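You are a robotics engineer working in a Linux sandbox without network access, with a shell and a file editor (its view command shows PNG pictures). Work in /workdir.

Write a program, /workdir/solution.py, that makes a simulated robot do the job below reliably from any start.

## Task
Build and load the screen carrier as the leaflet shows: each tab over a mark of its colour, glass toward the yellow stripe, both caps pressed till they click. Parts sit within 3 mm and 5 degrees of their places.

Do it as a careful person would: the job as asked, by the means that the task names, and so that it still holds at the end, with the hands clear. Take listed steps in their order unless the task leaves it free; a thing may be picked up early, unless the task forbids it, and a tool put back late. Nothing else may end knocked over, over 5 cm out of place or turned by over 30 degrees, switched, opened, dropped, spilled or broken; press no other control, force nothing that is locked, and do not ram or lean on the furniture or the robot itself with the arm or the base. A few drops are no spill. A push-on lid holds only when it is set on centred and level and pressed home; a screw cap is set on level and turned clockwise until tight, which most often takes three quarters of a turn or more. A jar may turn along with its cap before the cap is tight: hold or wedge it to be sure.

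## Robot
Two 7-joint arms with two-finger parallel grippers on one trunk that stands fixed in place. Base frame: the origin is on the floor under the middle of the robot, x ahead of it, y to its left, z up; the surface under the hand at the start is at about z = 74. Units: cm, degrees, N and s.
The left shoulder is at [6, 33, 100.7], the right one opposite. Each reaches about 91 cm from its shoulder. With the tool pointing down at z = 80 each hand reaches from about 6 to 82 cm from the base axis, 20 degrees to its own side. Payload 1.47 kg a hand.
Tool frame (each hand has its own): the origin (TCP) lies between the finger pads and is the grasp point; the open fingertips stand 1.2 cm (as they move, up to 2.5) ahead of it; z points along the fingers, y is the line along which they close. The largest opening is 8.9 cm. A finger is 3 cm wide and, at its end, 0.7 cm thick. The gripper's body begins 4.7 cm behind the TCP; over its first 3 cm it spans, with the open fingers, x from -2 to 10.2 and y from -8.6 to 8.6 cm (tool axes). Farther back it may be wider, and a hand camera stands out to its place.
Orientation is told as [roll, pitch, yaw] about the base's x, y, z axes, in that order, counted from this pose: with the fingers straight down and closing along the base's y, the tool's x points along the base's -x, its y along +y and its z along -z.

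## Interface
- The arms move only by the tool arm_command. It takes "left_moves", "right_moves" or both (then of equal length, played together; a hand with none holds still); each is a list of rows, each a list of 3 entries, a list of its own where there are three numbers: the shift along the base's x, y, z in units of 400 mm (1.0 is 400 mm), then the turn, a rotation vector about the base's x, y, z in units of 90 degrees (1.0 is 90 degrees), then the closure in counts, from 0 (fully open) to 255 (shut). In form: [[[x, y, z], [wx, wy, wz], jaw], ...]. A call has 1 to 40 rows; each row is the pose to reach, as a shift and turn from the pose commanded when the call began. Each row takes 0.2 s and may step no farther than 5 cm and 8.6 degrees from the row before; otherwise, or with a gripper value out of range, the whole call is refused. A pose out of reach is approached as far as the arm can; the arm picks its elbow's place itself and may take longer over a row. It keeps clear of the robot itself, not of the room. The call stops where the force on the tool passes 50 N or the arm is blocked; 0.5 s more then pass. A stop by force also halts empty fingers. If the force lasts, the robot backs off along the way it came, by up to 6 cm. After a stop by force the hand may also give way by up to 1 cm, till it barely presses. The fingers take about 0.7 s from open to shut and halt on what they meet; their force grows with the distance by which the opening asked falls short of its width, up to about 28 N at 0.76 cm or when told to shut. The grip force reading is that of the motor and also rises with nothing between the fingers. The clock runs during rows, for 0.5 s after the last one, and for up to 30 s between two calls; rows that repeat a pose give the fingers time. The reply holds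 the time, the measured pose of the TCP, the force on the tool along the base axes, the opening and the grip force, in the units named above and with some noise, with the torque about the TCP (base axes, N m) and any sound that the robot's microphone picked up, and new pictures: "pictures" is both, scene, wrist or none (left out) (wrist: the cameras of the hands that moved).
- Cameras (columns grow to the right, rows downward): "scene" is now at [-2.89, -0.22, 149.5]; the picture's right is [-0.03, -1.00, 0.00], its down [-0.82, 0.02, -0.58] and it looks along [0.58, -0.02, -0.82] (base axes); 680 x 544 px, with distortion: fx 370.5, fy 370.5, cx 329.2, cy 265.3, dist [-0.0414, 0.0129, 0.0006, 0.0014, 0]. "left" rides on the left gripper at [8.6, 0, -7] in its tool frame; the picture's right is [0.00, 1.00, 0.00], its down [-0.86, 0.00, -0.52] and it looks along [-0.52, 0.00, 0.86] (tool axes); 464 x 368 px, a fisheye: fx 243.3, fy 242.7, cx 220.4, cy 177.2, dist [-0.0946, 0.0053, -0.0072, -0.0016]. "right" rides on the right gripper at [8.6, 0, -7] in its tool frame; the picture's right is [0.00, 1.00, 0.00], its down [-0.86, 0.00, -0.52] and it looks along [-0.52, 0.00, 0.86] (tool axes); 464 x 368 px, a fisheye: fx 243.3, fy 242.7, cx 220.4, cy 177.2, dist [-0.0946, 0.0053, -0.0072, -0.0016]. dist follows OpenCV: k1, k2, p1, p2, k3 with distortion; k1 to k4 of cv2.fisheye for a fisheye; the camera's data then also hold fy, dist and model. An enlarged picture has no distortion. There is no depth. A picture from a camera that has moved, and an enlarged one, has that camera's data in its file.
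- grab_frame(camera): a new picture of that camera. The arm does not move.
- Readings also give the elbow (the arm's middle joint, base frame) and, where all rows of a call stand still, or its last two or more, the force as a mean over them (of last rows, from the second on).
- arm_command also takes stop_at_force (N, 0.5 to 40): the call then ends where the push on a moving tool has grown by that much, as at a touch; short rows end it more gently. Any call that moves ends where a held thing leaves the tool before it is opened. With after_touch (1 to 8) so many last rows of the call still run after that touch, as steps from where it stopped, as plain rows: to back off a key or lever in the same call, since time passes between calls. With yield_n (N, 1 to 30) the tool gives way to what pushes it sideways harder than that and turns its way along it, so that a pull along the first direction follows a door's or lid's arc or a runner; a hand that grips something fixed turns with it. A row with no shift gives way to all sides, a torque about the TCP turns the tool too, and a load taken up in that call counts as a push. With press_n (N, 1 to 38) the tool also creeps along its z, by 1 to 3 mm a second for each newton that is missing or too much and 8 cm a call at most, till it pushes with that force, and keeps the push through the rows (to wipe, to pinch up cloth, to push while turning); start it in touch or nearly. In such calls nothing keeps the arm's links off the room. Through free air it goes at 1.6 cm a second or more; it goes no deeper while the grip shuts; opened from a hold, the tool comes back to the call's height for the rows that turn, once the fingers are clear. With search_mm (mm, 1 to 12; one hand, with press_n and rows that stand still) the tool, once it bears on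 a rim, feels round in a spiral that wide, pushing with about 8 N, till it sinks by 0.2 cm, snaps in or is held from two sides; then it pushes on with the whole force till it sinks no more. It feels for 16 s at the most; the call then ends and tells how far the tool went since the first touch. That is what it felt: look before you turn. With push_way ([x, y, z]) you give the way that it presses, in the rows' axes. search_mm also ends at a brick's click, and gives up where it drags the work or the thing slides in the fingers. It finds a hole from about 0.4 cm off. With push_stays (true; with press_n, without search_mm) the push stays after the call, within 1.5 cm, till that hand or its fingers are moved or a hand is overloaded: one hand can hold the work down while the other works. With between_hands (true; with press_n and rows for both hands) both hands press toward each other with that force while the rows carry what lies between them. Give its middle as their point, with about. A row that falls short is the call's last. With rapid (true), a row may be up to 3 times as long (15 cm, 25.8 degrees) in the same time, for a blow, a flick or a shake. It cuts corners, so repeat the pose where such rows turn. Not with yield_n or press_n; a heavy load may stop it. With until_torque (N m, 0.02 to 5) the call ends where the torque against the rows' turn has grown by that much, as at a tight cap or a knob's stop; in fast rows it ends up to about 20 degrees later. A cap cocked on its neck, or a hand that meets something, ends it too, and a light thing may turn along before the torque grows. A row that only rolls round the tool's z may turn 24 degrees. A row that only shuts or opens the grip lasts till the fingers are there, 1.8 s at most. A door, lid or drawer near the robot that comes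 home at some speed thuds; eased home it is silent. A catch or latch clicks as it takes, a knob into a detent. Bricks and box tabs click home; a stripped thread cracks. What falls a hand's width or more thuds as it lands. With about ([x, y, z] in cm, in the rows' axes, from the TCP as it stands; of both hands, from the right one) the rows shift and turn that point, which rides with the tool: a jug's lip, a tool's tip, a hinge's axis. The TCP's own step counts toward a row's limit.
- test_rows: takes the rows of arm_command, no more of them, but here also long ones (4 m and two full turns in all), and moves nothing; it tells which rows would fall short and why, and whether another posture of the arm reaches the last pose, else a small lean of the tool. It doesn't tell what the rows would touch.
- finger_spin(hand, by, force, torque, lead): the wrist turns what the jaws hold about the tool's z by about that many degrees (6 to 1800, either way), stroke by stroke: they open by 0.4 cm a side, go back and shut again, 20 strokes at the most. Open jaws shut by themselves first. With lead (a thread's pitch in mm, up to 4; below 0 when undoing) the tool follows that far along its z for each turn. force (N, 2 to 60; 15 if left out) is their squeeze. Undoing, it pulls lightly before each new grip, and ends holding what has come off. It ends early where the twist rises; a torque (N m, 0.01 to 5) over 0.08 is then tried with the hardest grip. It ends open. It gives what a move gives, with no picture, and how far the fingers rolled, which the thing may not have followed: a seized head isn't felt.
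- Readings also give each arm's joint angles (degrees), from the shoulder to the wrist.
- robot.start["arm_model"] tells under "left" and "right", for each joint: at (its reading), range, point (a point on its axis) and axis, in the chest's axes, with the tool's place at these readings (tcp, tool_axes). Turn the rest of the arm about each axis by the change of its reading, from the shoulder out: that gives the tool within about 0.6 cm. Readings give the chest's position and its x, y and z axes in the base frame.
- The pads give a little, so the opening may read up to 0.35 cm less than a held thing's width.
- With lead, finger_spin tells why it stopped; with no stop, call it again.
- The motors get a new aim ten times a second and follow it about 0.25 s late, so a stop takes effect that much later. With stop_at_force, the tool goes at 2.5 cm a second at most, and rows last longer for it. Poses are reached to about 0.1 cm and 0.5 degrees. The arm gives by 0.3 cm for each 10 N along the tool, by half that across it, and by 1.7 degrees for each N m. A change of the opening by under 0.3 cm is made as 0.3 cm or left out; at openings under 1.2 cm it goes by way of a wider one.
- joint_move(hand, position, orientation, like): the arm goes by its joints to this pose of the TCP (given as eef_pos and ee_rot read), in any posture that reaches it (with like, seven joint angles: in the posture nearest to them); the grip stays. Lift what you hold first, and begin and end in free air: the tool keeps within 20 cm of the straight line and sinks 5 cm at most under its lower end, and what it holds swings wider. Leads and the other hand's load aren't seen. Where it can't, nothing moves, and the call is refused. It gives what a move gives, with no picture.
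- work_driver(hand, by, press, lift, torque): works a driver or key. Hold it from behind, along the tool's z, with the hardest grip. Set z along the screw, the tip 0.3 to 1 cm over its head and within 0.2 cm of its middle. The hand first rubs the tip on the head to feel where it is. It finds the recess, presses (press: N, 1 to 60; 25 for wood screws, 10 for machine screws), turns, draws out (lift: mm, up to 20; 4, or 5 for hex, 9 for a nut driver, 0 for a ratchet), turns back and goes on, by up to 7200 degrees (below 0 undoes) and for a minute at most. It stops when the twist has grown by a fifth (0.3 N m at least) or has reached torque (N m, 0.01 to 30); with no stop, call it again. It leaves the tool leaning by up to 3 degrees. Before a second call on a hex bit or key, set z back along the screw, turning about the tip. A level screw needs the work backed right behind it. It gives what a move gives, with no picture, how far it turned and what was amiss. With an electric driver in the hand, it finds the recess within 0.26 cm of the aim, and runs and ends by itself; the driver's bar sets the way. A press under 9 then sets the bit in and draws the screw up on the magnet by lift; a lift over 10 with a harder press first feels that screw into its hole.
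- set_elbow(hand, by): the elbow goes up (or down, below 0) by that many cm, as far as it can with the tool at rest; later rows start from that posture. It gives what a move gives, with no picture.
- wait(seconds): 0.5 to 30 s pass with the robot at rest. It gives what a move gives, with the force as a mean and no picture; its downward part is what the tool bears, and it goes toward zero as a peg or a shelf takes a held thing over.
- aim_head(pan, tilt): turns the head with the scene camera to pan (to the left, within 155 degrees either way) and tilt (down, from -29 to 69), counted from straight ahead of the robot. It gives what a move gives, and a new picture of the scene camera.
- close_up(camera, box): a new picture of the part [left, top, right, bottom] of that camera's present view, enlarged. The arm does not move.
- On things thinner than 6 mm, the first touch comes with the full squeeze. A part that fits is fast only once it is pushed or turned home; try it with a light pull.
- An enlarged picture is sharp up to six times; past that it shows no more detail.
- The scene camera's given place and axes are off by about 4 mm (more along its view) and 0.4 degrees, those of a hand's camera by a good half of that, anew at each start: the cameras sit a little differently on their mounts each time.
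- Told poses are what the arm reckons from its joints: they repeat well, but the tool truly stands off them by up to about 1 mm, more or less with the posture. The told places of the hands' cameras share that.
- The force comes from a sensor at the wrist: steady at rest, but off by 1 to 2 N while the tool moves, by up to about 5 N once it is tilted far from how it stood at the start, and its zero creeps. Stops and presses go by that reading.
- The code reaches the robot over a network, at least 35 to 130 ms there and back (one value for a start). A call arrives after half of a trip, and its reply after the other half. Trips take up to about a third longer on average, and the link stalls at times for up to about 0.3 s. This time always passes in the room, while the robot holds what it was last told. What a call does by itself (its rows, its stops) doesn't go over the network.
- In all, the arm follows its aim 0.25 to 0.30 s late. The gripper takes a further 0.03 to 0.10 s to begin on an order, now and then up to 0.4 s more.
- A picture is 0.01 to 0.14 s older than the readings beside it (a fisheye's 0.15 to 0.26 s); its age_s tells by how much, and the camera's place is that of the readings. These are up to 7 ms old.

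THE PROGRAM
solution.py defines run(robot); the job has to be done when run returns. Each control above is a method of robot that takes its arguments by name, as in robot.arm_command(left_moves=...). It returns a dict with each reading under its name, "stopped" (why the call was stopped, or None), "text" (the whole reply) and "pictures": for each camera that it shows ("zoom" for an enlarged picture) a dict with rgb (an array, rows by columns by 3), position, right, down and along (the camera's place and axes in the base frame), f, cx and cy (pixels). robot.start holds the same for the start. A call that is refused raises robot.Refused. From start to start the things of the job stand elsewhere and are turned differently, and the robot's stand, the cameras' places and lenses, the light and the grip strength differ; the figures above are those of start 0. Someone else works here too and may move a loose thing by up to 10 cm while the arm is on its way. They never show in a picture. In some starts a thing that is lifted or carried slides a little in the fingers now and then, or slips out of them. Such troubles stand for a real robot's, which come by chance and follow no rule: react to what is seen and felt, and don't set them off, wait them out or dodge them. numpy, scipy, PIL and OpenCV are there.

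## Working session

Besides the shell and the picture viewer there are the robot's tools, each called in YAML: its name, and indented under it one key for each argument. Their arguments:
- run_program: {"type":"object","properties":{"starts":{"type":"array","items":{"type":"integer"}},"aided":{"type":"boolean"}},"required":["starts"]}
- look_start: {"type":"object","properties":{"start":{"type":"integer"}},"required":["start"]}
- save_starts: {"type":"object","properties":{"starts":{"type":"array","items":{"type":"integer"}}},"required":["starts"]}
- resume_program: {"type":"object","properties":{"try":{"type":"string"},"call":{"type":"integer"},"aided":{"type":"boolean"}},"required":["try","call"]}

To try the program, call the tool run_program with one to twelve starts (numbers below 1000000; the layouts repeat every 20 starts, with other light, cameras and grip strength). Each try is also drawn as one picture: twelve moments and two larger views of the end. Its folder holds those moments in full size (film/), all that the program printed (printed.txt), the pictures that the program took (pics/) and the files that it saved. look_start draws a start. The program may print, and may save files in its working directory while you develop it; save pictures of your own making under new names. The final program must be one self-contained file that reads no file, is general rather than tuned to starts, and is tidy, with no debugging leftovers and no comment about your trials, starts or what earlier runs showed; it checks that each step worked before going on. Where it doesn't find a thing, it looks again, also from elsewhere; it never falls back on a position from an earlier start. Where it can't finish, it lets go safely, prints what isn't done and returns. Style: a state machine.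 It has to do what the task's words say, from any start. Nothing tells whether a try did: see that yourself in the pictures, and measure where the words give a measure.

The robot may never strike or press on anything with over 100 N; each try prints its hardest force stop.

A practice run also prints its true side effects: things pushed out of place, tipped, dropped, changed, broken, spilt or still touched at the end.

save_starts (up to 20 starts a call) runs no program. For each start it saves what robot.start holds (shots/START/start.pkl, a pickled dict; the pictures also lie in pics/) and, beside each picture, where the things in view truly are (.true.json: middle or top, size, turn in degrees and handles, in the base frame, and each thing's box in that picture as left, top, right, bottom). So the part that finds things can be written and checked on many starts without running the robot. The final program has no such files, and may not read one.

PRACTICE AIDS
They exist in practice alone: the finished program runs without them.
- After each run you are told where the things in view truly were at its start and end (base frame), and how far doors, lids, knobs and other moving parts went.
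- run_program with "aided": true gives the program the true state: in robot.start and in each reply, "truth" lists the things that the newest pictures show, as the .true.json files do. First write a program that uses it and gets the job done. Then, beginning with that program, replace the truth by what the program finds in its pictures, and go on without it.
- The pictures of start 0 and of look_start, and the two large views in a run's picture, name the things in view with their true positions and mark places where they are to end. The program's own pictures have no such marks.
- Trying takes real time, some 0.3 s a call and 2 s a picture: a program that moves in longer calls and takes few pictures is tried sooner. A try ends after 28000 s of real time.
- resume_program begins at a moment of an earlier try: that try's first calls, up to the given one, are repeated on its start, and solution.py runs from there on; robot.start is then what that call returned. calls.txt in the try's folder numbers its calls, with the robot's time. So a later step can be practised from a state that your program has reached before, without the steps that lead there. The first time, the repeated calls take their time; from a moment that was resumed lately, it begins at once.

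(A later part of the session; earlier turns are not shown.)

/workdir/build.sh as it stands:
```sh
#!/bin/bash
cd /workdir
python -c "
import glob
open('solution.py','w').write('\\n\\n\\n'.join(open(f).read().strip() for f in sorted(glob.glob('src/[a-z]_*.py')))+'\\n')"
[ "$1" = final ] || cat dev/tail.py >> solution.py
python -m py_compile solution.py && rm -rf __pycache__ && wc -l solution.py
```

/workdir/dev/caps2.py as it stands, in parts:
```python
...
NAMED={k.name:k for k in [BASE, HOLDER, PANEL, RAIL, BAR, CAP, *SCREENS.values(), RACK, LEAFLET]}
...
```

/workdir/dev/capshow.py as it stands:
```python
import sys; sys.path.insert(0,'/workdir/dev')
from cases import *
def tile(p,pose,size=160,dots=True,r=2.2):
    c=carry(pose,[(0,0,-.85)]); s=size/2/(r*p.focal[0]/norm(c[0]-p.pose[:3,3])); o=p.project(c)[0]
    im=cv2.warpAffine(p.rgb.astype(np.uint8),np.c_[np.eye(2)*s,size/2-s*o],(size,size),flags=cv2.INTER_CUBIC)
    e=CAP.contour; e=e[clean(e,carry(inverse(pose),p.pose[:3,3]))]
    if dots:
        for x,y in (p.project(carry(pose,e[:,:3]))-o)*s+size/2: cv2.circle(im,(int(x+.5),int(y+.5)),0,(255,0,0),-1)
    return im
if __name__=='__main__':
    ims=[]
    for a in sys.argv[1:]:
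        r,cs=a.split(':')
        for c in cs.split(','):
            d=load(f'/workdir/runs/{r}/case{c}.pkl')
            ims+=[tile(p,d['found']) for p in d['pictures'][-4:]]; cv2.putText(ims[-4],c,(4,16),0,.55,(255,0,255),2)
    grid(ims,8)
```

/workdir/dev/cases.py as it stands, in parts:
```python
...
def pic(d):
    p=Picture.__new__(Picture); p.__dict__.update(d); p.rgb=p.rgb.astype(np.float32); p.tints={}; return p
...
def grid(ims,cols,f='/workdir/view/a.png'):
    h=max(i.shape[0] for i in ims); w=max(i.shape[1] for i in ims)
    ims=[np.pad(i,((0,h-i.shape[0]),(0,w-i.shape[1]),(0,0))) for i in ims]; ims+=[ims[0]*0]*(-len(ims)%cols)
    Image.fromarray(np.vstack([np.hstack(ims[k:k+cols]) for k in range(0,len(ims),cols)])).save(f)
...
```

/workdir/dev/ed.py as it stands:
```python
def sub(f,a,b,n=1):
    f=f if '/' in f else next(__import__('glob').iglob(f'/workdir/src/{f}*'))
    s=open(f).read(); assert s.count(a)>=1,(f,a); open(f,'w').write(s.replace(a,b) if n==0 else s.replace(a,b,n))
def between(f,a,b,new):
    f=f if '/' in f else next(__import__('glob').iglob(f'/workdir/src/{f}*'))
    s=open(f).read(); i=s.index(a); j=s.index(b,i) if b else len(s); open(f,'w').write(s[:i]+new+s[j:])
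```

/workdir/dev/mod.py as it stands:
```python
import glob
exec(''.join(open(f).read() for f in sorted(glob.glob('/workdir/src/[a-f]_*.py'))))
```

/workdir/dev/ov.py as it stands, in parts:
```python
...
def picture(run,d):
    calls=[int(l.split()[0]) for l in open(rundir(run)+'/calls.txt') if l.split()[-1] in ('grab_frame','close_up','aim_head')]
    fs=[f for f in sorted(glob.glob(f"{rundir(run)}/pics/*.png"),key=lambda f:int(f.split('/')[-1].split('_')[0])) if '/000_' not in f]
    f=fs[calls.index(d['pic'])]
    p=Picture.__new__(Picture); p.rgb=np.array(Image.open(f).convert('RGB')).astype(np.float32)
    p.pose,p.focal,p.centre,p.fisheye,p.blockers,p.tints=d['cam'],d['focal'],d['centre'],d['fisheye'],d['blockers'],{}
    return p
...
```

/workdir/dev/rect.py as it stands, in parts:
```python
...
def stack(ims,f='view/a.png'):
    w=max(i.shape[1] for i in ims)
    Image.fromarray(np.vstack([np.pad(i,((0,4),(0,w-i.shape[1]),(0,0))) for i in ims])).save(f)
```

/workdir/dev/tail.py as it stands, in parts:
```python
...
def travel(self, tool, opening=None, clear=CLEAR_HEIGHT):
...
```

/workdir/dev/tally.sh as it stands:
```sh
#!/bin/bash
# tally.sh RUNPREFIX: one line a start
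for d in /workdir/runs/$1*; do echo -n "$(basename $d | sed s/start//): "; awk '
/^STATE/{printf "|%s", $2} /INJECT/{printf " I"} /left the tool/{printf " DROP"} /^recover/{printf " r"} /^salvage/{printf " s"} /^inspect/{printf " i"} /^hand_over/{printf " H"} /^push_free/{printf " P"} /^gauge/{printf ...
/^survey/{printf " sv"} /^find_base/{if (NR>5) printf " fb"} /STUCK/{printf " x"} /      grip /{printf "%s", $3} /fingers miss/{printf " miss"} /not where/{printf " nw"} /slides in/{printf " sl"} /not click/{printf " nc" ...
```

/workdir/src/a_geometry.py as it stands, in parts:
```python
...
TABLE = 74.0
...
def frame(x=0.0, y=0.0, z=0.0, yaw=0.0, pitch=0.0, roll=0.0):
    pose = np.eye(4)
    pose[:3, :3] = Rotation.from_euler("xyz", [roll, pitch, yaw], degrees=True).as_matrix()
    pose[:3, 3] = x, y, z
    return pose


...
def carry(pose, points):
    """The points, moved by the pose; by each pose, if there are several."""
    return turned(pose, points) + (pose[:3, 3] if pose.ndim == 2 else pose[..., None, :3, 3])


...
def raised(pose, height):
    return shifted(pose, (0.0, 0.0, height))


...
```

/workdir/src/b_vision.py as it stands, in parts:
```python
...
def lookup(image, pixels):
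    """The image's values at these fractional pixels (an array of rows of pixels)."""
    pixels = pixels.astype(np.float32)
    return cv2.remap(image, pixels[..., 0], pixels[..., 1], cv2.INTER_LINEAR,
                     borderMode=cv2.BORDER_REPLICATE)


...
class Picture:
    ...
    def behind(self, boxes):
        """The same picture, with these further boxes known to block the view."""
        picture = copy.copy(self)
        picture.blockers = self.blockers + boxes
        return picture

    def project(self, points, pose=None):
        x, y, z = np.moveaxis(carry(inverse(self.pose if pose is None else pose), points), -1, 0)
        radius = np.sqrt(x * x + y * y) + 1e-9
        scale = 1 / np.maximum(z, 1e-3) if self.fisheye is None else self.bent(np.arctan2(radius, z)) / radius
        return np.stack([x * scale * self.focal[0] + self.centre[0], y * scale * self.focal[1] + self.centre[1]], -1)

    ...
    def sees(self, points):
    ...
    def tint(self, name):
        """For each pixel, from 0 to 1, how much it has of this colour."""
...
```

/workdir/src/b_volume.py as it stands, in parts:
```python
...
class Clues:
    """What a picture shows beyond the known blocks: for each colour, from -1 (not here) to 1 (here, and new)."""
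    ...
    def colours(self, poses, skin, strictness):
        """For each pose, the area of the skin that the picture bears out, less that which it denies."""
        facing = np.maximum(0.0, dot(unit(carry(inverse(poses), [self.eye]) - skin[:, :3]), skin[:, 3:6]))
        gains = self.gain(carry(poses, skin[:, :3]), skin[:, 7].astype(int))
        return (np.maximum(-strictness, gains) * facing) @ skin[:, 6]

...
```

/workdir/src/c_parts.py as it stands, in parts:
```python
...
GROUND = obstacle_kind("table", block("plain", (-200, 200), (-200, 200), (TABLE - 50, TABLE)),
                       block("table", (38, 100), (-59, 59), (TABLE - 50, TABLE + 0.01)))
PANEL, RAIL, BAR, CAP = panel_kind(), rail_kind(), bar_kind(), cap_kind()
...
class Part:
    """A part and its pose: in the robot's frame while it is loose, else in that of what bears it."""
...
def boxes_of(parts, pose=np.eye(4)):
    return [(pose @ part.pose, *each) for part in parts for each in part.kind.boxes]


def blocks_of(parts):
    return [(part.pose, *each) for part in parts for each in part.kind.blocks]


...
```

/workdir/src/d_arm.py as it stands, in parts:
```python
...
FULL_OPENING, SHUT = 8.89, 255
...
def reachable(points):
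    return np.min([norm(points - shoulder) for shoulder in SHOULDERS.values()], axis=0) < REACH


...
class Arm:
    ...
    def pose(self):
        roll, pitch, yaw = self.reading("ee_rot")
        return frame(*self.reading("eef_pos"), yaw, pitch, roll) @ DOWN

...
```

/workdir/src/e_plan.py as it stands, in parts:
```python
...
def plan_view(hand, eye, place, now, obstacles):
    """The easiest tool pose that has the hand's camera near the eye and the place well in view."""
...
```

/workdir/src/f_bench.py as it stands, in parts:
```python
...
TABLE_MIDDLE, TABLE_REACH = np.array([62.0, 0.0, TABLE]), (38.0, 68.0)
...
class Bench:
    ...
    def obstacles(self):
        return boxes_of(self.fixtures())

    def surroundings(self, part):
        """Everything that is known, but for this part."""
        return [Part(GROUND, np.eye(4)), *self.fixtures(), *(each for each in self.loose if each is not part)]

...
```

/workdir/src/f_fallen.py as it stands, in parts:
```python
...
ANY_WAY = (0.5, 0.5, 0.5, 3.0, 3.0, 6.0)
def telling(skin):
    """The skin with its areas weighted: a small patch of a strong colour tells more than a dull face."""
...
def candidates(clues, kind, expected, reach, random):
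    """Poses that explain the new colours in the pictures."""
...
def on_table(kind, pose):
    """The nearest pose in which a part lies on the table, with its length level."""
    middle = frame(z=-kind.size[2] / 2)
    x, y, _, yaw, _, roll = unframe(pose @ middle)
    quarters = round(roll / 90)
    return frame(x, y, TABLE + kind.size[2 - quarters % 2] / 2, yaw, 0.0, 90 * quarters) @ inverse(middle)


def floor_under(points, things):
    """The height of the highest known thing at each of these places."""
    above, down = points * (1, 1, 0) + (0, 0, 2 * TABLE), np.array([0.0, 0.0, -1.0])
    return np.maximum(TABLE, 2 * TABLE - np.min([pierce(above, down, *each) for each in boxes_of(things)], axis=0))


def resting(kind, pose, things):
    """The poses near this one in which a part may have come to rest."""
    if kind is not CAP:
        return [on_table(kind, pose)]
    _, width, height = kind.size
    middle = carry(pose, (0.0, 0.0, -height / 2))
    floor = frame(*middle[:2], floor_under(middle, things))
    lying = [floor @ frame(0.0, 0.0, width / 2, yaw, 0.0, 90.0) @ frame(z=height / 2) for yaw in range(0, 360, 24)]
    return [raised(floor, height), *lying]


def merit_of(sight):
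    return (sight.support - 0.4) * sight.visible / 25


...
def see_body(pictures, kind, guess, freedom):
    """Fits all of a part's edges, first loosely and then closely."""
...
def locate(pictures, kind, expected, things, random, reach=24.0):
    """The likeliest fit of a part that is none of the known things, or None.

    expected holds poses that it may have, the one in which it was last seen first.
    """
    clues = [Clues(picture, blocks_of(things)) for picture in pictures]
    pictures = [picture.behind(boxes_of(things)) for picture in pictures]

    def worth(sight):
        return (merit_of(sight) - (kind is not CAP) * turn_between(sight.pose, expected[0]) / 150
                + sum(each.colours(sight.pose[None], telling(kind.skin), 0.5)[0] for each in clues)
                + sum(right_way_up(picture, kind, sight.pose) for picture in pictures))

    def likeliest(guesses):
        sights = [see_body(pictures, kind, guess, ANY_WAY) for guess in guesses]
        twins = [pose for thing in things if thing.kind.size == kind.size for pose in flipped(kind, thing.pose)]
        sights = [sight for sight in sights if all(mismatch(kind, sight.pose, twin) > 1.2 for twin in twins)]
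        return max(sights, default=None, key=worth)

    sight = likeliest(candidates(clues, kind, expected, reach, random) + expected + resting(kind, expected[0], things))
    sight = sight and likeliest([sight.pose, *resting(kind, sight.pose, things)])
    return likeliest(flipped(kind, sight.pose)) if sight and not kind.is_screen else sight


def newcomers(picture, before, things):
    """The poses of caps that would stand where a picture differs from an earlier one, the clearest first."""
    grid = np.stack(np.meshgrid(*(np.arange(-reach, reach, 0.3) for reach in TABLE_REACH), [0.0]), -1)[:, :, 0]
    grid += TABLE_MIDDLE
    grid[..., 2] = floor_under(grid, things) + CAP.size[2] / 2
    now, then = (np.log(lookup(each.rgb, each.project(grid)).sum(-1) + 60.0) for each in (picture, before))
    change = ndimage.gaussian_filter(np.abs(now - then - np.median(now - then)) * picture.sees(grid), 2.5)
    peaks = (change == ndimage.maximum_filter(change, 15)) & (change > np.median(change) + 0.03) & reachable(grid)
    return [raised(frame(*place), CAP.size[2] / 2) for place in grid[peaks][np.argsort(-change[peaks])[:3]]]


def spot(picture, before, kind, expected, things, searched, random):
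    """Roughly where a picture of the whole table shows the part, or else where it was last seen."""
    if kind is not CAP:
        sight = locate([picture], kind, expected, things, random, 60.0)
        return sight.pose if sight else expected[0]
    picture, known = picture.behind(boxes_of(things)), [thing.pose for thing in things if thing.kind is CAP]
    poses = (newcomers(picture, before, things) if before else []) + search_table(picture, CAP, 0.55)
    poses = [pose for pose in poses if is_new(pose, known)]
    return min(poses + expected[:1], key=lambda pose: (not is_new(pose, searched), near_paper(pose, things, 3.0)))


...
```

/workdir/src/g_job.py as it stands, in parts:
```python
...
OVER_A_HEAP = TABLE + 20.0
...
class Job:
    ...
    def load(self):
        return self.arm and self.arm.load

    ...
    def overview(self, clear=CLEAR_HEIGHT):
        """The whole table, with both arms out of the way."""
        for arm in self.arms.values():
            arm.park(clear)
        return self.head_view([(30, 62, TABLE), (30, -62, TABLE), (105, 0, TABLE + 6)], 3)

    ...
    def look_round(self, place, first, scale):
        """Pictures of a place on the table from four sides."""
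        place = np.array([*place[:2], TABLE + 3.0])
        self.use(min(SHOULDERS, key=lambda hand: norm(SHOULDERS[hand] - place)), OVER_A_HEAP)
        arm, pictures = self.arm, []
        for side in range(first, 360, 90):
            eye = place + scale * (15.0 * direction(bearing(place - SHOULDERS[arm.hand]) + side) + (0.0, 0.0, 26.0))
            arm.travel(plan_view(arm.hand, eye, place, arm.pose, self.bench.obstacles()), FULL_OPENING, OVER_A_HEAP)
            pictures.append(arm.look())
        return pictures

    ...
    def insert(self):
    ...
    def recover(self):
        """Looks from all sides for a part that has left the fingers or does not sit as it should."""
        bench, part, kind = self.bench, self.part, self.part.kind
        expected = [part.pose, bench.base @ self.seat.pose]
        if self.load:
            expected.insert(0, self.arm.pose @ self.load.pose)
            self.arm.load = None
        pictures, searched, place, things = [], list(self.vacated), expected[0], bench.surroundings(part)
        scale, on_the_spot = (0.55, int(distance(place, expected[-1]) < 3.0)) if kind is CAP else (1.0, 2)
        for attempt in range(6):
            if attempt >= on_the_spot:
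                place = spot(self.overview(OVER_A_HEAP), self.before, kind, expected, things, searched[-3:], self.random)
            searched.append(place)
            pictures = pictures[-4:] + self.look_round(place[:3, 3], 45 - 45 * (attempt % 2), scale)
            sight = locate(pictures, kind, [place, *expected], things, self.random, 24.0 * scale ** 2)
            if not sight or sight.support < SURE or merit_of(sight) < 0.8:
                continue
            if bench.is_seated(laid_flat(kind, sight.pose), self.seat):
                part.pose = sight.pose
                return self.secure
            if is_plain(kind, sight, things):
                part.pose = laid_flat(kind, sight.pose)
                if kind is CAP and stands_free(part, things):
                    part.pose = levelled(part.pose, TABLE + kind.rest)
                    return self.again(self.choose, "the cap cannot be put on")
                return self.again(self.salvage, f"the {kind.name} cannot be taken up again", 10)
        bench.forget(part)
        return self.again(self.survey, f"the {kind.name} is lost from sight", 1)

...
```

resume_program:
  try: "077_start2028"
  call: 299

```text
start 2028: the program ran to its end; ended at 890 s after 130 calls; force stops 0; side effects: none; picture: runs/078_start2028/film.png
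truly, at the start (base frame, cm): carrier base middle [67.1, 1.0, 74.8], turned -99.0 degrees; ribbed side panel middle [65.3, 30.8, 77.8], turned -105.0 degrees; notched cross rail middle [63.5, 23.8, 77.3], turned -15.0 degrees; ribbed side panel middle [64.4, 27.1, 77.8], turned -105.0 degrees; notched cross rail middle [62.5, 20.1, 77.3], turned -15.0 degrees; keeper bar middle [67.8, 45.4, 74.5], turned 67.0 degrees; green-tabbed screen middle [69.6, -23.1, 78.9], turned -84.0 degrees; green-tabbed screen middle [60.9, -23.9, 78.9], turned -84.0 degrees; green-tabbed screen middle [75.3, -22.5, 78.9], turned 96.0 degrees; purple-tabbed screen middle [58.0, -24.2, 79.0], turned -84.0 degrees; purple-tabbed screen middle [66.7, -23.4, 79.0], turned 96.0 degrees; red-tabbed screen middle [63.8, -23.7, 79.1], turned -84.0 degrees; red-tabbed screen middle [72.5, -22.8, 79.1], turned -84.0 degrees; locking cap middle [61.4, -41.5, 74.8], turned 20.0 degrees; locking cap middle [50.4, -22.5, 74.8], turned -123.0 degrees
truly, at the end (base frame, cm): carrier base middle [59.7, 2.2, 74.8], turned -97.0 degrees; ribbed side panel middle [58.6, -6.1, 77.9], turned 83.0 degrees; notched cross rail middle [68.9, 1.1, 82.6], turned 83.0 degrees; ribbed side panel middle [60.6, 10.5, 77.9], turned -97.0 degrees; notched cross rail middle [50.2, 3.3, 82.6], turned 83.0 degrees; keeper bar middle [59.5, 2.2, 83.7], turned 83.0 degrees; green-tabbed screen middle [54.8, 2.8, 79.9], turned -97.0 degrees; green-tabbed screen middle [57.2, 2.5, 79.9], turned -97.0 degrees; green-tabbed screen middle [52.4, 3.0, 79.9], turned -97.0 degrees; purple-tabbed screen middle [61.9, 1.9, 80.0], turned -97.0 degrees; purple-tabbed screen middle [59.6, 2.2, 80.0], turned -97.0 degrees;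 red-tabbed screen middle [64.4, 1.6, 80.1], turned -97.0 degrees; red-tabbed screen middle [66.7, 1.3, 80.1], turned -97.0 degrees; locking cap middle [68.9, 1.1, 85.1], turned -8.0 degrees; locking cap middle [76.2, -24.2, 77.3], turned 101.0 degrees
Stopped because the right arm does not get to where it is needed. Not done: cap
```

```bash
cd /workdir && dev/tally.sh 078; grep "locate\|INJECT\|grip \|^stand\|^salvage\|AGAIN\|newcomers" runs/078_start2028/log.txt | cut -c1-150; tail -22 runs/078_start2028/log.txt | sed 's/ M \[[^]]*\]//' | cut -c1-170
```

```text
078_2028: |12 I r sc0.6 U r|13 I r GIVE UP the right arm does not get to where it is needed
INJECT drop at row 3 of 5
      newcomers [60.3 -40.7 75.7] [65.7 -27.5 77.9] [60.0 24.7 77.2]
      locate case1 sup 0.86 of 170 at [67.0 -28.1 77.8 170.3 -1.0 -1.7] None
!! AGAIN the cap cannot be taken up again
salvage cap step 12
      grip right c0.6 span 2.2 ov 0.0 tip [0.0 0.0 -1.6] dir [0.0 0.0 -1.0] at [67.05 -28.10 78.63] [-0.0 0.0 -1.0]
stand_cap cap step 12
      newcomers [65.4 -38.3 75.7] [60.3 -40.7 75.7] [52.8 30.7 75.7]
      locate case2 sup 0.95 of 164 at [66.5 -39.2 75.6 -0.4 0.7 2.0] None
!! AGAIN the cap cannot be put on
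INJECT drop at row 3 of 5
      newcomers [75.3 -23.6 77.9] [49.5 -22.1 75.7] [79.8 -25.4 75.7]
      locate case3 sup 0.54 of 240 at [69.8 -22.4 84.1 -145.0 39.5 19.4] None
      newcomers [30.0 -53.0 75.7] [75.3 -23.6 77.9] [49.5 -22.1 75.7]
      search pic403 cap 1.9s 0.75[79.0 -25.2 0.0] 0.72[88.8 20.0 0.0] 0.69[46.6 16.0 0.0] 0.69[89.6 8.4 0.0] 0.63[46.6 25.8 0.0] 0.62[91.0 20.4 0.0] 0.61[92.0 -5.4 0.0] 0
    #404 t816 r n25 [72.03 -19.98 84.57] [15.2 0.1 -172.3] F [0.3 0.0 -0.6] o 8.88 J[7 52 17 62 -30 72 20]    
    #406 t822 r n22 [71.64 -26.90 84.53] [15.0 -0.2 -82.3] F [-0.2 -0.2 -0.4] o 8.88 J[-24 40 36 94 -33 41 -73]    
    #408 t828 r n25 [74.46 -23.15 96.52] [-4.3 11.3 111.6] F [0.2 0.0 -0.7] o 8.88 J[6 43 9 58 -18 74 85]    
    #409 t830 r n12 [75.21 -21.97 85.67] [-13.0 -7.5 68.6] F [-0.2 -0.1 -0.5] o 8.88 J[4 42 7 81 -7 43 125]    
    #411 t836 r n22 [73.62 -23.74 85.66] [-12.8 -7.8 158.6] F [-0.1 0.7 -0.2] o 8.88 J[-11 55 26 58 -6 71 30]    
      locate case3 sup 0.54 of 240 at [69.8 -22.4 84.1 -145.0 39.5 19.4] None
    #413 t858 r n24 [36.02 -57.00 102.00] [0.0 -0.1 140.0] F [0.2 0.4 -0.3] o 8.88 J[-50 -18 10 126 3 72 -2]    
    #414 aim_head {'pan': 0.0, 'tilt': 48.0} 
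      newcomers [30.0 -53.0 75.7] [75.3 -23.6 77.9] [49.5 -22.1 75.7]
      search pic417 cap 1.9s 0.73[88.8 20.0 0.0] 0.72[79.0 -25.2 0.0] 0.67[46.6 15.8 0.0] 0.66[89.4 10.4 0.0] 0.64[46.6 25.8 0.0] 0.63[91.0 20.4 0.0] 0.62[92.0 -5.4 0.0] 
    #418 t866 r n12 [26.60 -50.22 84.32] [0.0 -0.2 140.0] F [0.1 0.2 -0.2] o 8.88 J[-48 -29 9 166 7 43 -5]    
    #420 t870 r n16 [27.04 -47.59 83.90] [20.2 5.6 169.1] F [0.4 0.1 -0.5] o 8.88 J[-41 -44 25 178 -4 33 -6]    
    #422 t874 r n19 [20.68 -52.29 85.89] [20.9 26.4 -150.7] F [-0.1 -0.6 -0.4] o 8.88 J[-38 -116 -91 181 -77 85 -58] OOR   
    #423 t874 r n4 [20.63 -52.38 85.57] [20.8 26.3 -150.9] F [-0.1 -0.7 -0.6] o 8.88 J[-38 -116 -92 181 -78 85 -58] OOR   
    #424 t877 r n8 [20.65 -52.35 104.78] [20.7 26.2 -150.9] F [-0.1 -0.6 -0.7] o 8.88     
    #425 joint_move {'hand': 'right', 'position': [20.693301908586665, -52.25061170606453, 104.7953539850476], 'orientation': [20.98998482554656, 26.366684817617283, -150
    #426 t882 r n10 [20.67 -52.31 86.08] [21.4 26.4 -150.3] F [-0.2 -0.8 -0.4] o 8.88 J[-38 -116 -91 181 -77 85 -59] OOR   
    #427 t885 r n8 [20.61 -52.27 104.79] [21.3 26.3 -150.5] F [0.0 -0.7 -0.6] o 8.88     
    #428 joint_move {'hand': 'right', 'position': [20.693301908586665, -52.25061170606453, 104.7953539850476], 'orientation': [20.98998482554656, 26.366684817617283, -150
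GIVE UP the right arm does not get to where it is needed
    #429 t890 r n14 [35.98 -56.99 101.94] [0.0 -0.2 140.1] F [0.3 0.3 -0.2] o 8.88 J[-119 -47 59 124 39 87 -34]    
```

```bash
cd /workdir && cat > dev/caphold.py <<'E'
import sys; sys.path.insert(0,'/workdir/dev')
from caps2 import *
d=load('/workdir/runs/078_start2028/case3.pkl'); b=d['bench']; things=b.surroundings(None)
clues=[Clues(p,blocks_of(things)) for p in d['pictures']]; pics=[p.behind(boxes_of(things)) for p in d['pictures']]
ims=[]
for place in ((76.2,-24.2),(75.9,-24.0),(75.3,-23.6)):
    S=[see_body(pics,CAP,g,ANY_WAY) for g in resting(CAP,frame(*place,77.9),things)]
    s=max(S,key=merit_of); print(f"{s.support:.2f} {s.visible} {merit_of(s):.2f}",carry(s.pose,(0,0,-.85)).round(2),s.pose[:3,2].round(2),sum(e.colours(s.pose[None],telling(CAP.skin),.5)[0] for e in clues))
    if len(ims)<4: ims+=[tile(p,s.pose,200,r=3) for p in pics]
s=see_body(pics,CAP,d['found'],ANY_WAY); print(merit_of(s),sum(e.colours(s.pose[None],telling(CAP.skin),.5)[0] for e in clues))
grid(ims,4)
E
python3 dev/caphold.py
```

```text
0.66 258 2.67 [ 76.09 -24.31  77.11] [-0.99 -0.14  0.08] -0.4666018621310125
0.69 258 2.99 [ 76.1  -24.33  77.14] [-0.99 -0.12  0.06] -0.46235238224544994
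0.56 169 1.10 [ 75.48 -23.77  77.31] [0.96 0.08 0.27] -0.37108342328115
1.2479999999999996 -0.5405249673126384
```

View /workdir/view/a.png

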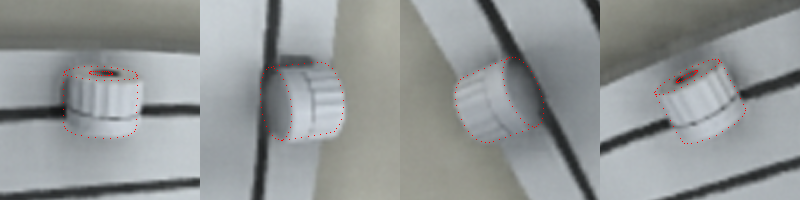

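```bash
cd /workdir && ls runs/078_start2028/new*; cat > dev/newshow.py <<'E'
import sys; sys.path.insert(0,'/workdir/dev')
from caps2 import *
ims=[]
for n,t in zip(sorted(glob.glob('/workdir/runs/078_start2028/new*.pkl')),((67.0,-28.1,77.0),(66.5,-39.2,74.8),(76.15,-24.3,77.2))):
    a,b,things=pickle.load(open(n,'rb')); a,b=pic(a),pic(b)
    pose=frame(*t)@frame(z=.85)
    A,B=tile(a,pose,200,r=3,dots=False),tile(b,pose,200,r=3,dots=False)
    ims+=[tile(a,pose,200,r=3),np.clip(128+3*(A.astype(int)-B),0,255).astype(np.uint8)]
grid(ims,6)
E
python3 dev/newshow.py
```

```text
runs/078_start2028/new320.pkl
runs/078_start2028/new343.pkl
runs/078_start2028/new403.pkl
runs/078_start2028/new417.pkl
```

View /workdir/view/a.png

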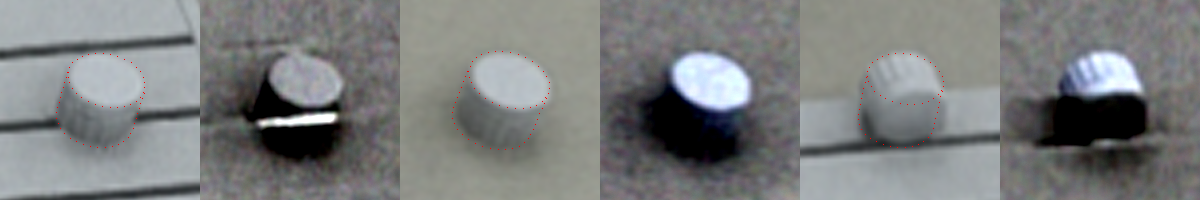

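```bash
cd /workdir && python3 - <<'E'
import sys; sys.path.insert(0,'dev')
from ed import *
between('src/f_fallen.py','def newcomers(','def spot(','''def newcomers(picture, before, things):
    """The poses of caps that would shade the places where a picture differs from an earlier one, the clearest first."""
    grid = np.stack(np.meshgrid(*(np.arange(-reach, reach, 0.3) for reach in TABLE_REACH), [0.0]), -1)[:, :, 0]
    grid += TABLE_MIDDLE
    grid[..., 2] = floor_under(grid, things)
    now, then = (np.log(lookup(each.rgb, each.project(grid)).sum(-1) + 60.0) for each in (picture, before))
    change = np.minimum(np.abs(now - then - np.median(now - then)), 0.2) * picture.sees(grid)
    change = ndimage.gaussian_filter(change, 2.5)
    bare = ndimage.uniform_filter(lookup(before.tint("table"), before.project(grid)), 15) > 0.5
    peaks = (change == ndimage.maximum_filter(change, 15)) & (change > np.median(change) + 0.03)
    peaks &= (bare | (grid[..., 2] > TABLE)) & reachable(grid)
    return [raised(frame(*place), CAP.size[2]) for place in grid[peaks][np.argsort(-change[peaks])[:3]]]


''')
between('src/f_fallen.py','def resting(','def merit_of','''def resting(kind, pose, things, random):
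    """Poses near this one in which a part may have come to rest."""
    if kind is not CAP:
        return [on_table(kind, pose)]
    _, width, height = kind.size
    middle = carry(pose, (0.0, 0.0, -height / 2))
    floor = frame(*middle[:2], floor_under(middle, things))
    lying = [floor @ frame(*random.normal(0, 0.2, 2), width / 2, yaw, 0.0, 90.0) for yaw in range(0, 360, 15)]
    return [raised(floor, height), *(centre @ frame(z=height / 2) for centre in lying)]


''')
between('src/f_fallen.py','    sight = likeliest(candidates','    return likeliest(flipped','''    guesses = candidates(clues, kind, expected, reach, random) + expected
    sight = likeliest(guesses + resting(kind, expected[0], things, random))
    sight = sight and likeliest([sight.pose, *resting(kind, sight.pose, things, random)])
''')
sub('src/g_job.py','''                place = spot(self.overview(OVER_A_HEAP), self.before, kind, expected, things, searched[-3:], self.random)
''','''                picture = self.overview(OVER_A_HEAP)
                place = spot(picture, self.before, kind, expected, things, searched[-3:], self.random)
''')
sub('src/g_job.py','''            arm.travel(plan_view(arm.hand, eye, place, arm.pose, self.bench.obstacles()), FULL_OPENING, OVER_A_HEAP)
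''','''            with suppress(Trouble):     # a view from where the hand gets to will do
                arm.travel(plan_view(arm.hand, eye, place, arm.pose, self.bench.obstacles()), FULL_OPENING, OVER_A_HEAP)
''')
E
./build.sh; awk 'length>120' src/*.py; cat > dev/newshow.py <<'E'
import sys; sys.path.insert(0,'/workdir/dev')
from caps2 import *
import time
for n,t in zip(sorted(glob.glob('/workdir/runs/078_start2028/new*.pkl')),((67.0,-28.1,77.0),(66.5,-39.2,74.8),(76.15,-24.3,77.2),(76.15,-24.3,77.2))):
    a,b,things=pickle.load(open(n,'rb')); a,b=pic(a),pic(b); things=[Part({**NAMED,'table':GROUND}[k],p) for k,p in things]
    r=newcomers(a,b,things); print(t,[p[:3,3].round(1) for p in r])
d=load('/workdir/runs/078_start2028/case3.pkl'); things=d['bench'].surroundings(None)
for seed in range(4):
    t0=time.time(); s=locate(d['pictures'],CAP,[r[0],d['part'][1]],things,np.random.default_rng(seed),7.3)
    print(f"{s.support:.2f} {s.visible} {merit_of(s):.2f}",carry(s.pose,(0,0,-.85)).round(2),s.pose[:3,2].round(2),time.time()-t0)
E
python3 dev/newshow.py
```

```text
2880 solution.py
(67.0, -28.1, 77.0) [array([ 60.9, -41.3,  75.7]), array([ 66.6, -27.8,  77.9]), array([60.6, 25.3, 77.2])]
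(66.5, -39.2, 74.8) [array([ 66.3, -38.9,  75.7]), array([ 60.9, -41.6,  75.7]), array([60.6, 25.6, 77.2])]
(76.15, -24.3, 77.2) [array([ 75.9, -24.2,  77.9]), array([ 50.1, -22.4,  75.7]), array([ 80.7, -25.7,  75.7])]
(76.15, -24.3, 77.2) [array([ 75.9, -24.2,  77.9]), array([ 50.1, -22.4,  75.7]), array([ 80.7, -25.7,  75.7])]
0.70 260 3.12 [ 76.11 -24.35  77.16] [-0.99 -0.1   0.06] 19.553380727767944
0.71 265 3.24 [ 76.11 -24.35  77.16] [-0.99 -0.1   0.06] 17.510689735412598
0.67 256 2.74 [ 76.08 -24.32  77.13] [-0.99 -0.12  0.08] 17.631978750228882
0.69 265 3.12 [ 76.11 -24.36  77.16] [-0.99 -0.09  0.06] 17.810120582580566
```

```bash
cd /workdir && ./build.sh && echo 'DROP_STEPS = lambda rng: [12, 13]; OVER = ("holder", 7, 13)' >> solution.py && cp -r src backup/src_ctx16b
```

```text
2880 solution.py
```

run_program:
  starts: [2041,2044,2046,2049,2053,2057]

```text
start 2041: the program ran to its end; ended at 777 s after 373 calls; force stops 0; side effects: none; picture: runs/079_start2041/film.png
truly, at the start (base frame, cm): carrier base middle [58.9, -8.3, 74.8], turned -88.0 degrees; ribbed side panel middle [56.6, 21.9, 77.8], turned -86.0 degrees; notched cross rail middle [57.1, 14.7, 77.3], turned 4.0 degrees; ribbed side panel middle [56.8, 18.2, 77.8], turned -86.0 degrees; notched cross rail middle [57.3, 10.9, 77.3], turned 4.0 degrees; keeper bar middle [53.1, 35.7, 74.5], turned -102.0 degrees; green-tabbed screen middle [55.9, -30.9, 78.9], turned -87.0 degrees; green-tabbed screen middle [47.2, -31.4, 78.9], turned -87.0 degrees; green-tabbed screen middle [61.6, -30.5, 78.9], turned 93.0 degrees; purple-tabbed screen middle [44.3, -31.6, 79.0], turned -87.0 degrees; purple-tabbed screen middle [53.0, -31.1, 79.0], turned 93.0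 degrees; red-tabbed screen middle [50.1, -31.2, 79.1], turned -87.0 degrees; red-tabbed screen middle [58.8, -30.7, 79.1], turned -87.0 degrees; locking cap middle [41.1, -48.4, 74.8], turned 167.0 degrees; locking cap middle [56.8, -44.7, 74.8], turned -163.0 degrees; slotted panel holder middle [57.0, 16.6, 74.7], turned -86.0 degrees
truly, at the end (base frame, cm): carrier base middle [58.9, -8.3, 74.8], turned -88.0 degrees; ribbed side panel middle [59.2, -16.7, 77.9], turned 92.0 degrees; notched cross rail middle [49.5, -8.7, 82.6], turned -88.0 degrees; ribbed side panel middle [58.6, 0.0, 77.9], turned -88.0 degrees; notched cross rail middle [68.3, -7.9, 82.6], turned 92.0 degrees; keeper bar middle [58.9, -8.3, 83.7], turned 93.0 degrees; green-tabbed screen middle [54.1, -8.6, 79.9], turned -88.0 degrees; green-tabbed screen middle [56.5, -8.5, 79.9], turned -88.0 degrees; green-tabbed screen middle [51.7, -8.7, 79.9], turned -88.0 degrees; purple-tabbed screen middle [61.3, -8.3, 80.0], turned -88.0 degrees; purple-tabbed screen middle [58.9, -8.4, 80.0], turned -88.0 degrees; red-tabbed screen middle [63.7, -8.2, 80.1], turned -88.0 degrees; red-tabbed screen middle [66.1, -8.1, 80.1], turned -88.0 degrees; locking cap middle [68.3, -7.9, 85.1], turned -146.0 degrees; locking cap middle [53.8, 29.9, 74.8], turned 178.0 degrees; slotted screen holder middle [53.0, -31.1, 75.1], turned -87.0 degrees
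Stopped because the left arm does not get to where it is needed. Not done: cap

start 2044: the program ran to its end; ended at 729 s after 352 calls; force stops 0; side effects: none; picture: runs/079_start2044/film.png
truly, at the start (base frame, cm): carrier base middle [56.5, -5.2, 74.8], turned -75.0 degrees; ribbed side panel middle [62.9, 25.6, 77.8], turned -93.0 degrees; notched cross rail middle [62.6, 18.3, 77.3], turned -3.0 degrees; ribbed side panel middle [62.7, 21.8, 77.8], turned -93.0 degrees; notched cross rail middle [62.4, 14.5, 77.3], turned -3.0 degrees; keeper bar middle [60.9, 41.3, 74.5], turned -97.0 degrees; green-tabbed screen middle [64.0, -32.8, 78.9], turned -85.0 degrees; green-tabbed screen middle [55.4, -33.6, 78.9], turned -85.0 degrees; green-tabbed screen middle [69.8, -32.3, 78.9], turned 95.0 degrees; purple-tabbed screen middle [52.5, -33.8, 79.0], turned -85.0 degrees; purple-tabbed screen middle [61.2, -33.1, 79.0], turned 95.0 degrees; red-tabbed screen middle [58.3, -33.3, 79.1], turned -85.0 degrees; red-tabbed screen middle [66.9, -32.5, 79.1], turned -85.0 degrees; locking cap middle [40.6, -45.7, 74.8], turned 116.0 degrees; locking cap middle [39.8, -26.5, 74.8], turned 18.0 degrees; slotted panel holder middle [62.7, 20.2, 74.7], turned -93.0 degrees
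truly, at the end (base frame, cm): carrier base middle [56.5, -5.2, 74.8], turned -75.0 degrees; ribbed side panel middle [54.3, 2.8, 77.9], turned -75.0 degrees; notched cross rail middle [47.4, -7.7, 82.6], turned -75.0 degrees; ribbed side panel middle [58.7, -13.3, 77.9], turned 105.0 degrees; notched cross rail middle [65.6, -2.8, 82.6], turned 105.0 degrees; keeper bar middle [56.5, -5.3, 83.7], turned 105.0 degrees; green-tabbed screen middle [51.9, -6.6, 79.9], turned -75.0 degrees; green-tabbed screen middle [54.2, -6.0, 79.9], turned -75.0 degrees; green-tabbed screen middle [49.6, -7.2, 79.9], turned -75.0 degrees; purple-tabbed screen middle [58.9, -4.7, 80.0], turned -75.0 degrees; purple-tabbed screen middle [56.6, -5.3, 80.0], turned -75.0 degrees; red-tabbed screen middle [61.2, -4.1, 80.1], turned -75.0 degrees; red-tabbed screen middle [63.5, -3.4, 80.1], turned -75.0 degrees; locking cap middle [65.6, -2.8, 85.1], turned -85.0 degrees; locking cap middle [58.2, 36.0, 74.8], turned 78.0 degrees; slotted screen holder middle [61.2, -33.1, 75.1], turned -85.0 degrees
Stopped because the left arm does not get to where it is needed. Not done: cap

start 2046: the program ran to its end; ended at 933 s after 431 calls; force stops 0; side effects: none; picture: runs/079_start2046/film.png
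truly, at the start (base frame, cm): carrier base middle [55.2, -6.8, 74.8], turned 102.0 degrees; ribbed side panel middle [49.7, 21.3, 77.8], turned -88.0 degrees; notched cross rail middle [50.0, 14.0, 77.3], turned 2.0 degrees; ribbed side panel middle [49.9, 17.5, 77.8], turned -88.0 degrees; notched cross rail middle [50.2, 10.2, 77.3], turned 2.0 degrees; keeper bar middle [55.3, 35.5, 74.5], turned 68.0 degrees; green-tabbed screen middle [62.7, -33.4, 78.9], turned -88.0 degrees; green-tabbed screen middle [54.0, -33.7, 78.9], turned -88.0 degrees; green-tabbed screen middle [68.5, -33.2, 78.9], turned 92.0 degrees; purple-tabbed screen middle [51.1, -33.8, 79.0], turned -88.0 degrees; purple-tabbed screen middle [59.8, -33.5, 79.0], turned 92.0 degrees; red-tabbed screen middle [56.9, -33.6, 79.1], turned -88.0 degrees; red-tabbed screen middle [65.6, -33.3, 79.1], turned -88.0 degrees; locking cap middle [53.8, -57.7, 74.8], turned -48.0 degrees; locking cap middle [45.2, -27.6, 74.8], turned 120.0 degrees; slotted screen holder middle [59.8, -33.5, 75.1], turned -88.0 degrees
truly, at the end (base frame, cm): carrier base middle [55.2, -6.8, 74.8], turned 102.0 degrees; ribbed side panel middle [53.5, 1.4, 77.9], turned -78.0 degrees; notched cross rail middle [64.4, -4.7, 82.6], turned 102.0 degrees; ribbed side panel middle [57.0, -14.9, 77.9], turned 102.0 degrees; notched cross rail middle [46.1, -8.7, 82.6], turned -78.0 degrees; keeper bar middle [55.3, -6.8, 83.7], turned 103.0 degrees; green-tabbed screen middle [60.0, -5.6, 79.9], turned 102.0 degrees; green-tabbed screen middle [57.6, -6.2, 79.9], turned 102.0 degrees; green-tabbed screen middle [62.3, -5.1, 79.9], turned 102.0 degrees; purple-tabbed screen middle [52.9, -7.2, 80.0], turned 102.0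 degrees; purple-tabbed screen middle [55.3, -6.7, 80.0], turned 102.0 degrees; red-tabbed screen middle [50.6, -7.7, 80.1], turned 102.0 degrees; red-tabbed screen middle [48.3, -8.2, 80.1], turned 102.0 degrees; locking cap middle [46.1, -8.7, 85.1], turned 90.0 degrees; locking cap middle [64.4, -4.7, 85.1], turned -71.0 degrees; slotted screen holder middle [59.8, -33.5, 75.1], turned -88.0 degrees
The carrier is built and loaded.

start 2049: the program ran to its end; ended at 1263 s after 517 calls; force stops 0; side effects: none; picture: runs/079_start2049/film.png
truly, at the start (base frame, cm): carrier base middle [59.2, 5.0, 74.8], turned -91.0 degrees; ribbed side panel middle [62.1, 31.1, 77.8], turned -95.0 degrees; notched cross rail middle [61.5, 23.8, 77.3], turned -5.0 degrees; ribbed side panel middle [61.8, 27.3, 77.8], turned -95.0 degrees; notched cross rail middle [61.2, 20.0, 77.3], turned -5.0 degrees; keeper bar middle [68.7, 49.9, 74.5], turned -31.0 degrees; green-tabbed screen middle [61.7, -20.7, 78.9], turned -104.0 degrees; green-tabbed screen middle [53.2, -18.6, 78.9], turned -104.0 degrees; green-tabbed screen middle [67.3, -22.1, 78.9], turned 76.0 degrees; purple-tabbed screen middle [50.4, -17.9, 79.0], turned -104.0 degrees; purple-tabbed screen middle [58.9, -20.0, 79.0], turned 76.0 degrees; red-tabbed screen middle [56.1, -19.3, 79.1], turned -104.0 degrees; red-tabbed screen middle [64.5, -21.4, 79.1], turned -104.0 degrees; locking cap middle [72.5, -36.8, 74.8], turned -57.0 degrees; locking cap middle [52.8, -36.5, 74.8], turned 26.0 degrees; slotted screen holder middle [58.9, -20.0, 75.1], turned -104.0 degrees
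truly, at the end (base frame, cm): carrier base middle [59.2, 5.0, 74.8], turned -91.0 degrees; ribbed side panel middle [59.3, 13.3, 77.9], turned -91.0 degrees; notched cross rail middle [49.9, 5.1, 82.6], turned 90.0 degrees; ribbed side panel middle [59.2, -3.4, 77.9], turned 89.0 degrees; notched cross rail middle [68.7, 4.8, 82.6], turned 90.0 degrees; keeper bar middle [59.2, 4.9, 83.7], turned -91.0 degrees; green-tabbed screen middle [54.5, 5.1, 79.9], turned -90.0 degrees; green-tabbed screen middle [56.8, 5.1, 79.9], turned -90.0 degrees; green-tabbed screen middle [52.0, 5.1, 79.9], turned -90.0 degrees; purple-tabbed screen middle [61.7, 5.0, 80.0], turned -90.0 degrees; purple-tabbed screen middle [59.2, 5.0, 80.0], turned -90.0 degrees; red-tabbed screen middle [64.0, 5.0, 80.1], turned -90.0 degrees; red-tabbed screen middle [66.5, 5.0, 80.1], turned -90.0 degrees; locking cap middle [68.7, 4.8, 85.1], turned -6.0 degrees; locking cap middle [49.9, 5.1, 85.1], turned 90.0 degrees
The carrier is built and loaded.

start 2053: the program ran to its end; ended at 1342 s after 539 calls; force stops 0; side effects: none; picture: runs/079_start2053/film.png
truly, at the start (base frame, cm): carrier base middle [49.3, -4.8, 74.8], turned 179.0 degrees; ribbed side panel middle [44.8, 24.7, 77.8], turned -77.0 degrees; notched cross rail middle [46.4, 17.6, 77.3], turned 13.0 degrees; ribbed side panel middle [45.6, 21.0, 77.8], turned -77.0 degrees; notched cross rail middle [47.2, 13.9, 77.3], turned 13.0 degrees; keeper bar middle [44.4, 40.3, 74.5], turned -87.0 degrees; green-tabbed screen middle [43.2, -29.7, 78.9], turned -98.0 degrees; green-tabbed screen middle [34.6, -28.5, 78.9], turned -98.0 degrees; green-tabbed screen middle [49.0, -30.4, 78.9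], turned 82.0 degrees; purple-tabbed screen middle [31.7, -28.1, 79.0], turned -98.0 degrees; purple-tabbed screen middle [40.3, -29.3, 79.0], turned 82.0 degrees; red-tabbed screen middle [37.5, -28.9, 79.1], turned -98.0 degrees; red-tabbed screen middle [46.1, -30.0, 79.1], turned -98.0 degrees; locking cap middle [66.5, -29.7, 74.8], turned -114.0 degrees; locking cap middle [46.5, -44.8, 74.8], turned -86.0 degrees; slotted panel holder middle [46.0, 19.5, 74.7], turned -77.0 degrees
truly, at the end (base frame, cm): carrier base middle [49.4, -4.8, 74.8], turned 179.0 degrees; ribbed side panel middle [57.8, -4.9, 77.9], turned 179.0 degrees; notched cross rail middle [49.4, -14.3, 82.6], turned -1.0 degrees; ribbed side panel middle [41.1, -4.7, 77.9], turned -1.0 degrees; notched cross rail middle [49.7, 4.6, 82.6], turned -1.0 degrees; keeper bar middle [49.6, -4.8, 83.7], turned -1.0 degrees; green-tabbed screen middle [49.6, -0.1, 79.9], turned 179.0 degrees; green-tabbed screen middle [49.5, -2.5, 79.9], turned 179.0 degrees; green-tabbed screen middle [49.6, 2.4, 79.9], turned 179.0 degrees; purple-tabbed screen middle [49.5, -7.2, 80.0], turned 179.0 degrees; purple-tabbed screen middle [49.5, -4.8, 80.0], turned 179.0 degrees; red-tabbed screen middle [49.5, -9.6, 80.1], turned 179.0 degrees; red-tabbed screen middle [49.4, -12.0, 80.1], turned 179.0 degrees; locking cap middle [49.4, -14.3, 85.1], turned -86.0 degrees; locking cap middle [49.7, 4.6, 85.1], turned 170.0 degrees; slotted screen holder middle [40.4, -29.3, 75.1], turned -98.0 degrees
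The carrier is built and loaded.

start 2057: the program ran to its end; ended at 1096 s after 471 calls; force stops 0; side effects: none; picture: runs/079_start2057/film.png
truly, at the start (base frame, cm): carrier base middle [49.1, 2.0, 74.8], turned 171.0 degrees; ribbed side panel middle [53.3, 32.9, 77.8], turned -90.0 degrees; notched cross rail middle [53.3, 25.6, 77.3], turned 0.0 degrees; ribbed side panel middle [53.3, 29.1, 77.8], turned -90.0 degrees; notched cross rail middle [53.3, 21.8, 77.3], turned 0.0 degrees; keeper bar middle [50.5, 42.8, 74.5], turned -113.0 degrees; green-tabbed screen middle [55.3, -23.6, 78.9], turned -93.0 degrees; green-tabbed screen middle [46.6, -23.1, 78.9], turned -93.0 degrees; green-tabbed screen middle [61.1, -23.9, 78.9], turned 87.0 degrees; purple-tabbed screen middle [43.7, -22.9, 79.0], turned -93.0 degrees; purple-tabbed screen middle [52.4, -23.4, 79.0], turned 87.0 degrees; red-tabbed screen middle [49.5, -23.2, 79.1], turned -93.0 degrees; red-tabbed screen middle [58.2, -23.7, 79.1], turned -93.0 degrees; locking cap middle [64.4, -9.4, 74.8], turned -155.0 degrees; locking cap middle [41.4, -40.9, 74.8], turned 132.0 degrees; slotted screen holder middle [52.4, -23.4, 75.1], turned -93.0 degrees
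truly, at the end (base frame, cm): carrier base middle [49.1, 2.0, 74.8], turned 171.0 degrees; ribbed side panel middle [57.3, 0.7, 77.9], turned 171.0 degrees; notched cross rail middle [50.6, 11.3, 82.6], turned -9.0 degrees; ribbed side panel middle [40.8, 3.4, 77.9], turned -9.0 degrees; notched cross rail middle [47.6, -7.2, 82.6], turned -9.0 degrees; keeper bar middle [49.1, 2.1, 83.7], turned -9.0 degrees; green-tabbed screen middle [49.8, 6.8, 79.9], turned 171.0 degrees; green-tabbed screen middle [49.4, 4.4, 79.9], turned 171.0 degrees; green-tabbed screen middle [50.2, 9.1, 79.9], turned 171.0 degrees; purple-tabbed screen middle [48.7, -0.3, 80.0], turned 171.0 degrees; purple-tabbed screen middle [49.1, 2.0, 80.0], turned 171.0 degrees; red-tabbed screen middle [48.3, -2.7, 80.1], turned 171.0 degrees; red-tabbed screen middle [47.9, -5.1, 80.1], turned 171.0 degrees; locking cap middle [47.6, -7.2, 85.1], turned -26.0 degrees; locking cap middle [50.6, 11.3, 85.1], turned -62.0 degrees; slotted panel holder middle [53.3, 27.5, 74.7], turned -90.0 degrees
The carrier is built and loaded.
```

```bash
cd /workdir && dev/tally.sh 079; for s in 2041 2044; do tail -7 runs/079_start$s/log.txt | sed 's/ M \[[^]]*\]//' | cut -c1-130; grep -B30 "GIVE" runs/079_start$s/log.txt | grep "^[a-zA-Z]" | tail -3;  done;  grep -h "locate" runs/079_start20*/log.txt | awk '{printf "%s/%s z%s r%s; ", $4,$6,$10,$13}'
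```

```text
079_2041: |0 sl i|12 I r sc3.5 U r|13 GIVE UP the left arm does not get to where it is needed
079_2044: |12 I r sc0.8 U r|13 GIVE UP the left arm does not get to where it is needed
079_2046: |9 x|12 I r sc3.5 U r|13 I r sc0.2 U r|14 DONE
079_2049: |12 I r sc10.7 U r sc3.1 U r|13 I r sc10.7 U r sc3.1 U r|14 DONE
079_2053: |12 I r sv r sc3.1 U r|13 I r sc0.4 U r|14 DONE
079_2057: |12 I r sc2.9 U r|13 I r sc10.7 U r sc2.9 U r|14 DONE
GIVE UP the left arm does not get to where it is needed
    #368 t760 l n29 [53.73 30.06 79.86] [-0.2 0.1 89.9] F [0.4 0.1 0.4] o 2.16 J[57 28 -55 125 35 43 -111]    
    #369 t767 l n34 [53.79 30.00 76.62] [-0.2 0.1 89.8] F [-0.2 -0.3 0.5] o 2.16 J[53 32 -49 125 39 40 -114]  {'stop_at_force': 3.
    #370 t768 l n2 [53.79 30.00 76.62] [-0.2 0.1 89.9] F [0.0 -0.4 0.6] o 4.16     
    #371 t770 l n6 [53.70 29.99 81.64] [-0.3 0.1 89.8] F [0.3 -0.2 0.2] o 4.16     
    #372 set_elbow {'hand': 'left', 'by': 20.0}  t771 [53.69 30.01 81.61] J[41 18 -38 126 17 41 -99]
    #373 t777 l n25 [35.94 56.98 102.01] [0.0 0.0 -140.1] F [0.6 -0.7 -0.2] o 4.16 J[7 -24 -39 126 -16 74 15]    
grasp cap step 13
align cap step 13
GIVE UP the left arm does not get to where it is needed
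    #347 joint_move {'hand': 'left', 'position': [45.59892298004611, -22.492492138635424, 97.22186877900013], 'orientation': [0.0,
GIVE UP the left arm does not get to where it is needed
    #348 t713 l n28 [58.15 35.96 79.98] [0.1 0.0 60.0] F [0.6 -0.3 -0.7] o 2.18 J[16 25 -20 116 12 42 -132]    
    #349 t720 l n34 [58.22 35.95 76.61] [0.1 0.0 60.0] F [1.0 -0.3 -0.3] o 2.18 J[14 29 -18 116 14 38 -133]  {'stop_at_force': 3.0
    #350 t721 l n2 [58.22 35.95 76.61] [0.1 0.0 60.0] F [0.8 -0.5 -0.7] o 4.22     
    #351 t722 l n6 [58.20 35.95 81.61] [0.1 0.0 60.0] F [0.6 -0.2 -1.0] o 4.22     
    #352 t729 l n29 [36.02 56.95 102.03] [0.2 0.1 -140.2] F [0.6 -0.6 -0.9] o 4.22 J[-6 -21 -28 126 -10 72 10]    
grasp cap step 13
align cap step 13
GIVE UP the left arm does not get to where it is needed
0.71/257 z77.3 r-88.9]; 0.89/165 z75.6 r0.5]; 0.84/166 z77.8 r1.7]; 0.94/170 z75.6 r0.3]; 0.71/250 z77.3 r87.7]; 0.98/160 z75.6 r-0.3]; 0.83/168 z77.8 r-0.8]; 0.96/164 z75.6 r1.2]; 0.82/292 z76.2 r178.9]; 0.55/102 z88.6 r17.0]; 0.83/69 z74.4 r-89.8]; 0.70/342 z75.0 r88.4]; 0.94/51 z75.8 r-3.9]; 0.94/98 z75.8 r-3.3]; 0.88/290 z76.2 r179.9]; 0.70/253 z75.0 r87.5]; 0.91/176 z75.6 r-0.6]; 0.56/45 z85.3 r95.5]; 0.00/3 z72.3 r-143.7]; 0.89/27 z85.2 r-47.3]; 0.66/38 z88.1 r176.0]; 0.56/177 z85.6 r168.2]; 0.46/37 z73.5 r24.2]; 0.69/231 z77.1 r-87.7]; 0.89/169 z75.6 r0.8]; 0.82/161 z77.8 r1.0]; 0.90/166 z75.6 r-0.7]; 0.69/200 z77.3 r85.2]; 1.00/12 z84.8 r-178.9]; 0.88/247 z75.6 r-0.8]; 0.85/296 z76.1 r-179.3]; 0.71/72 z75.0 r-95.6]; 0.61/334 z75.1 r-84.8]; 0.91/164 z75.6 r-0.7]; 
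```

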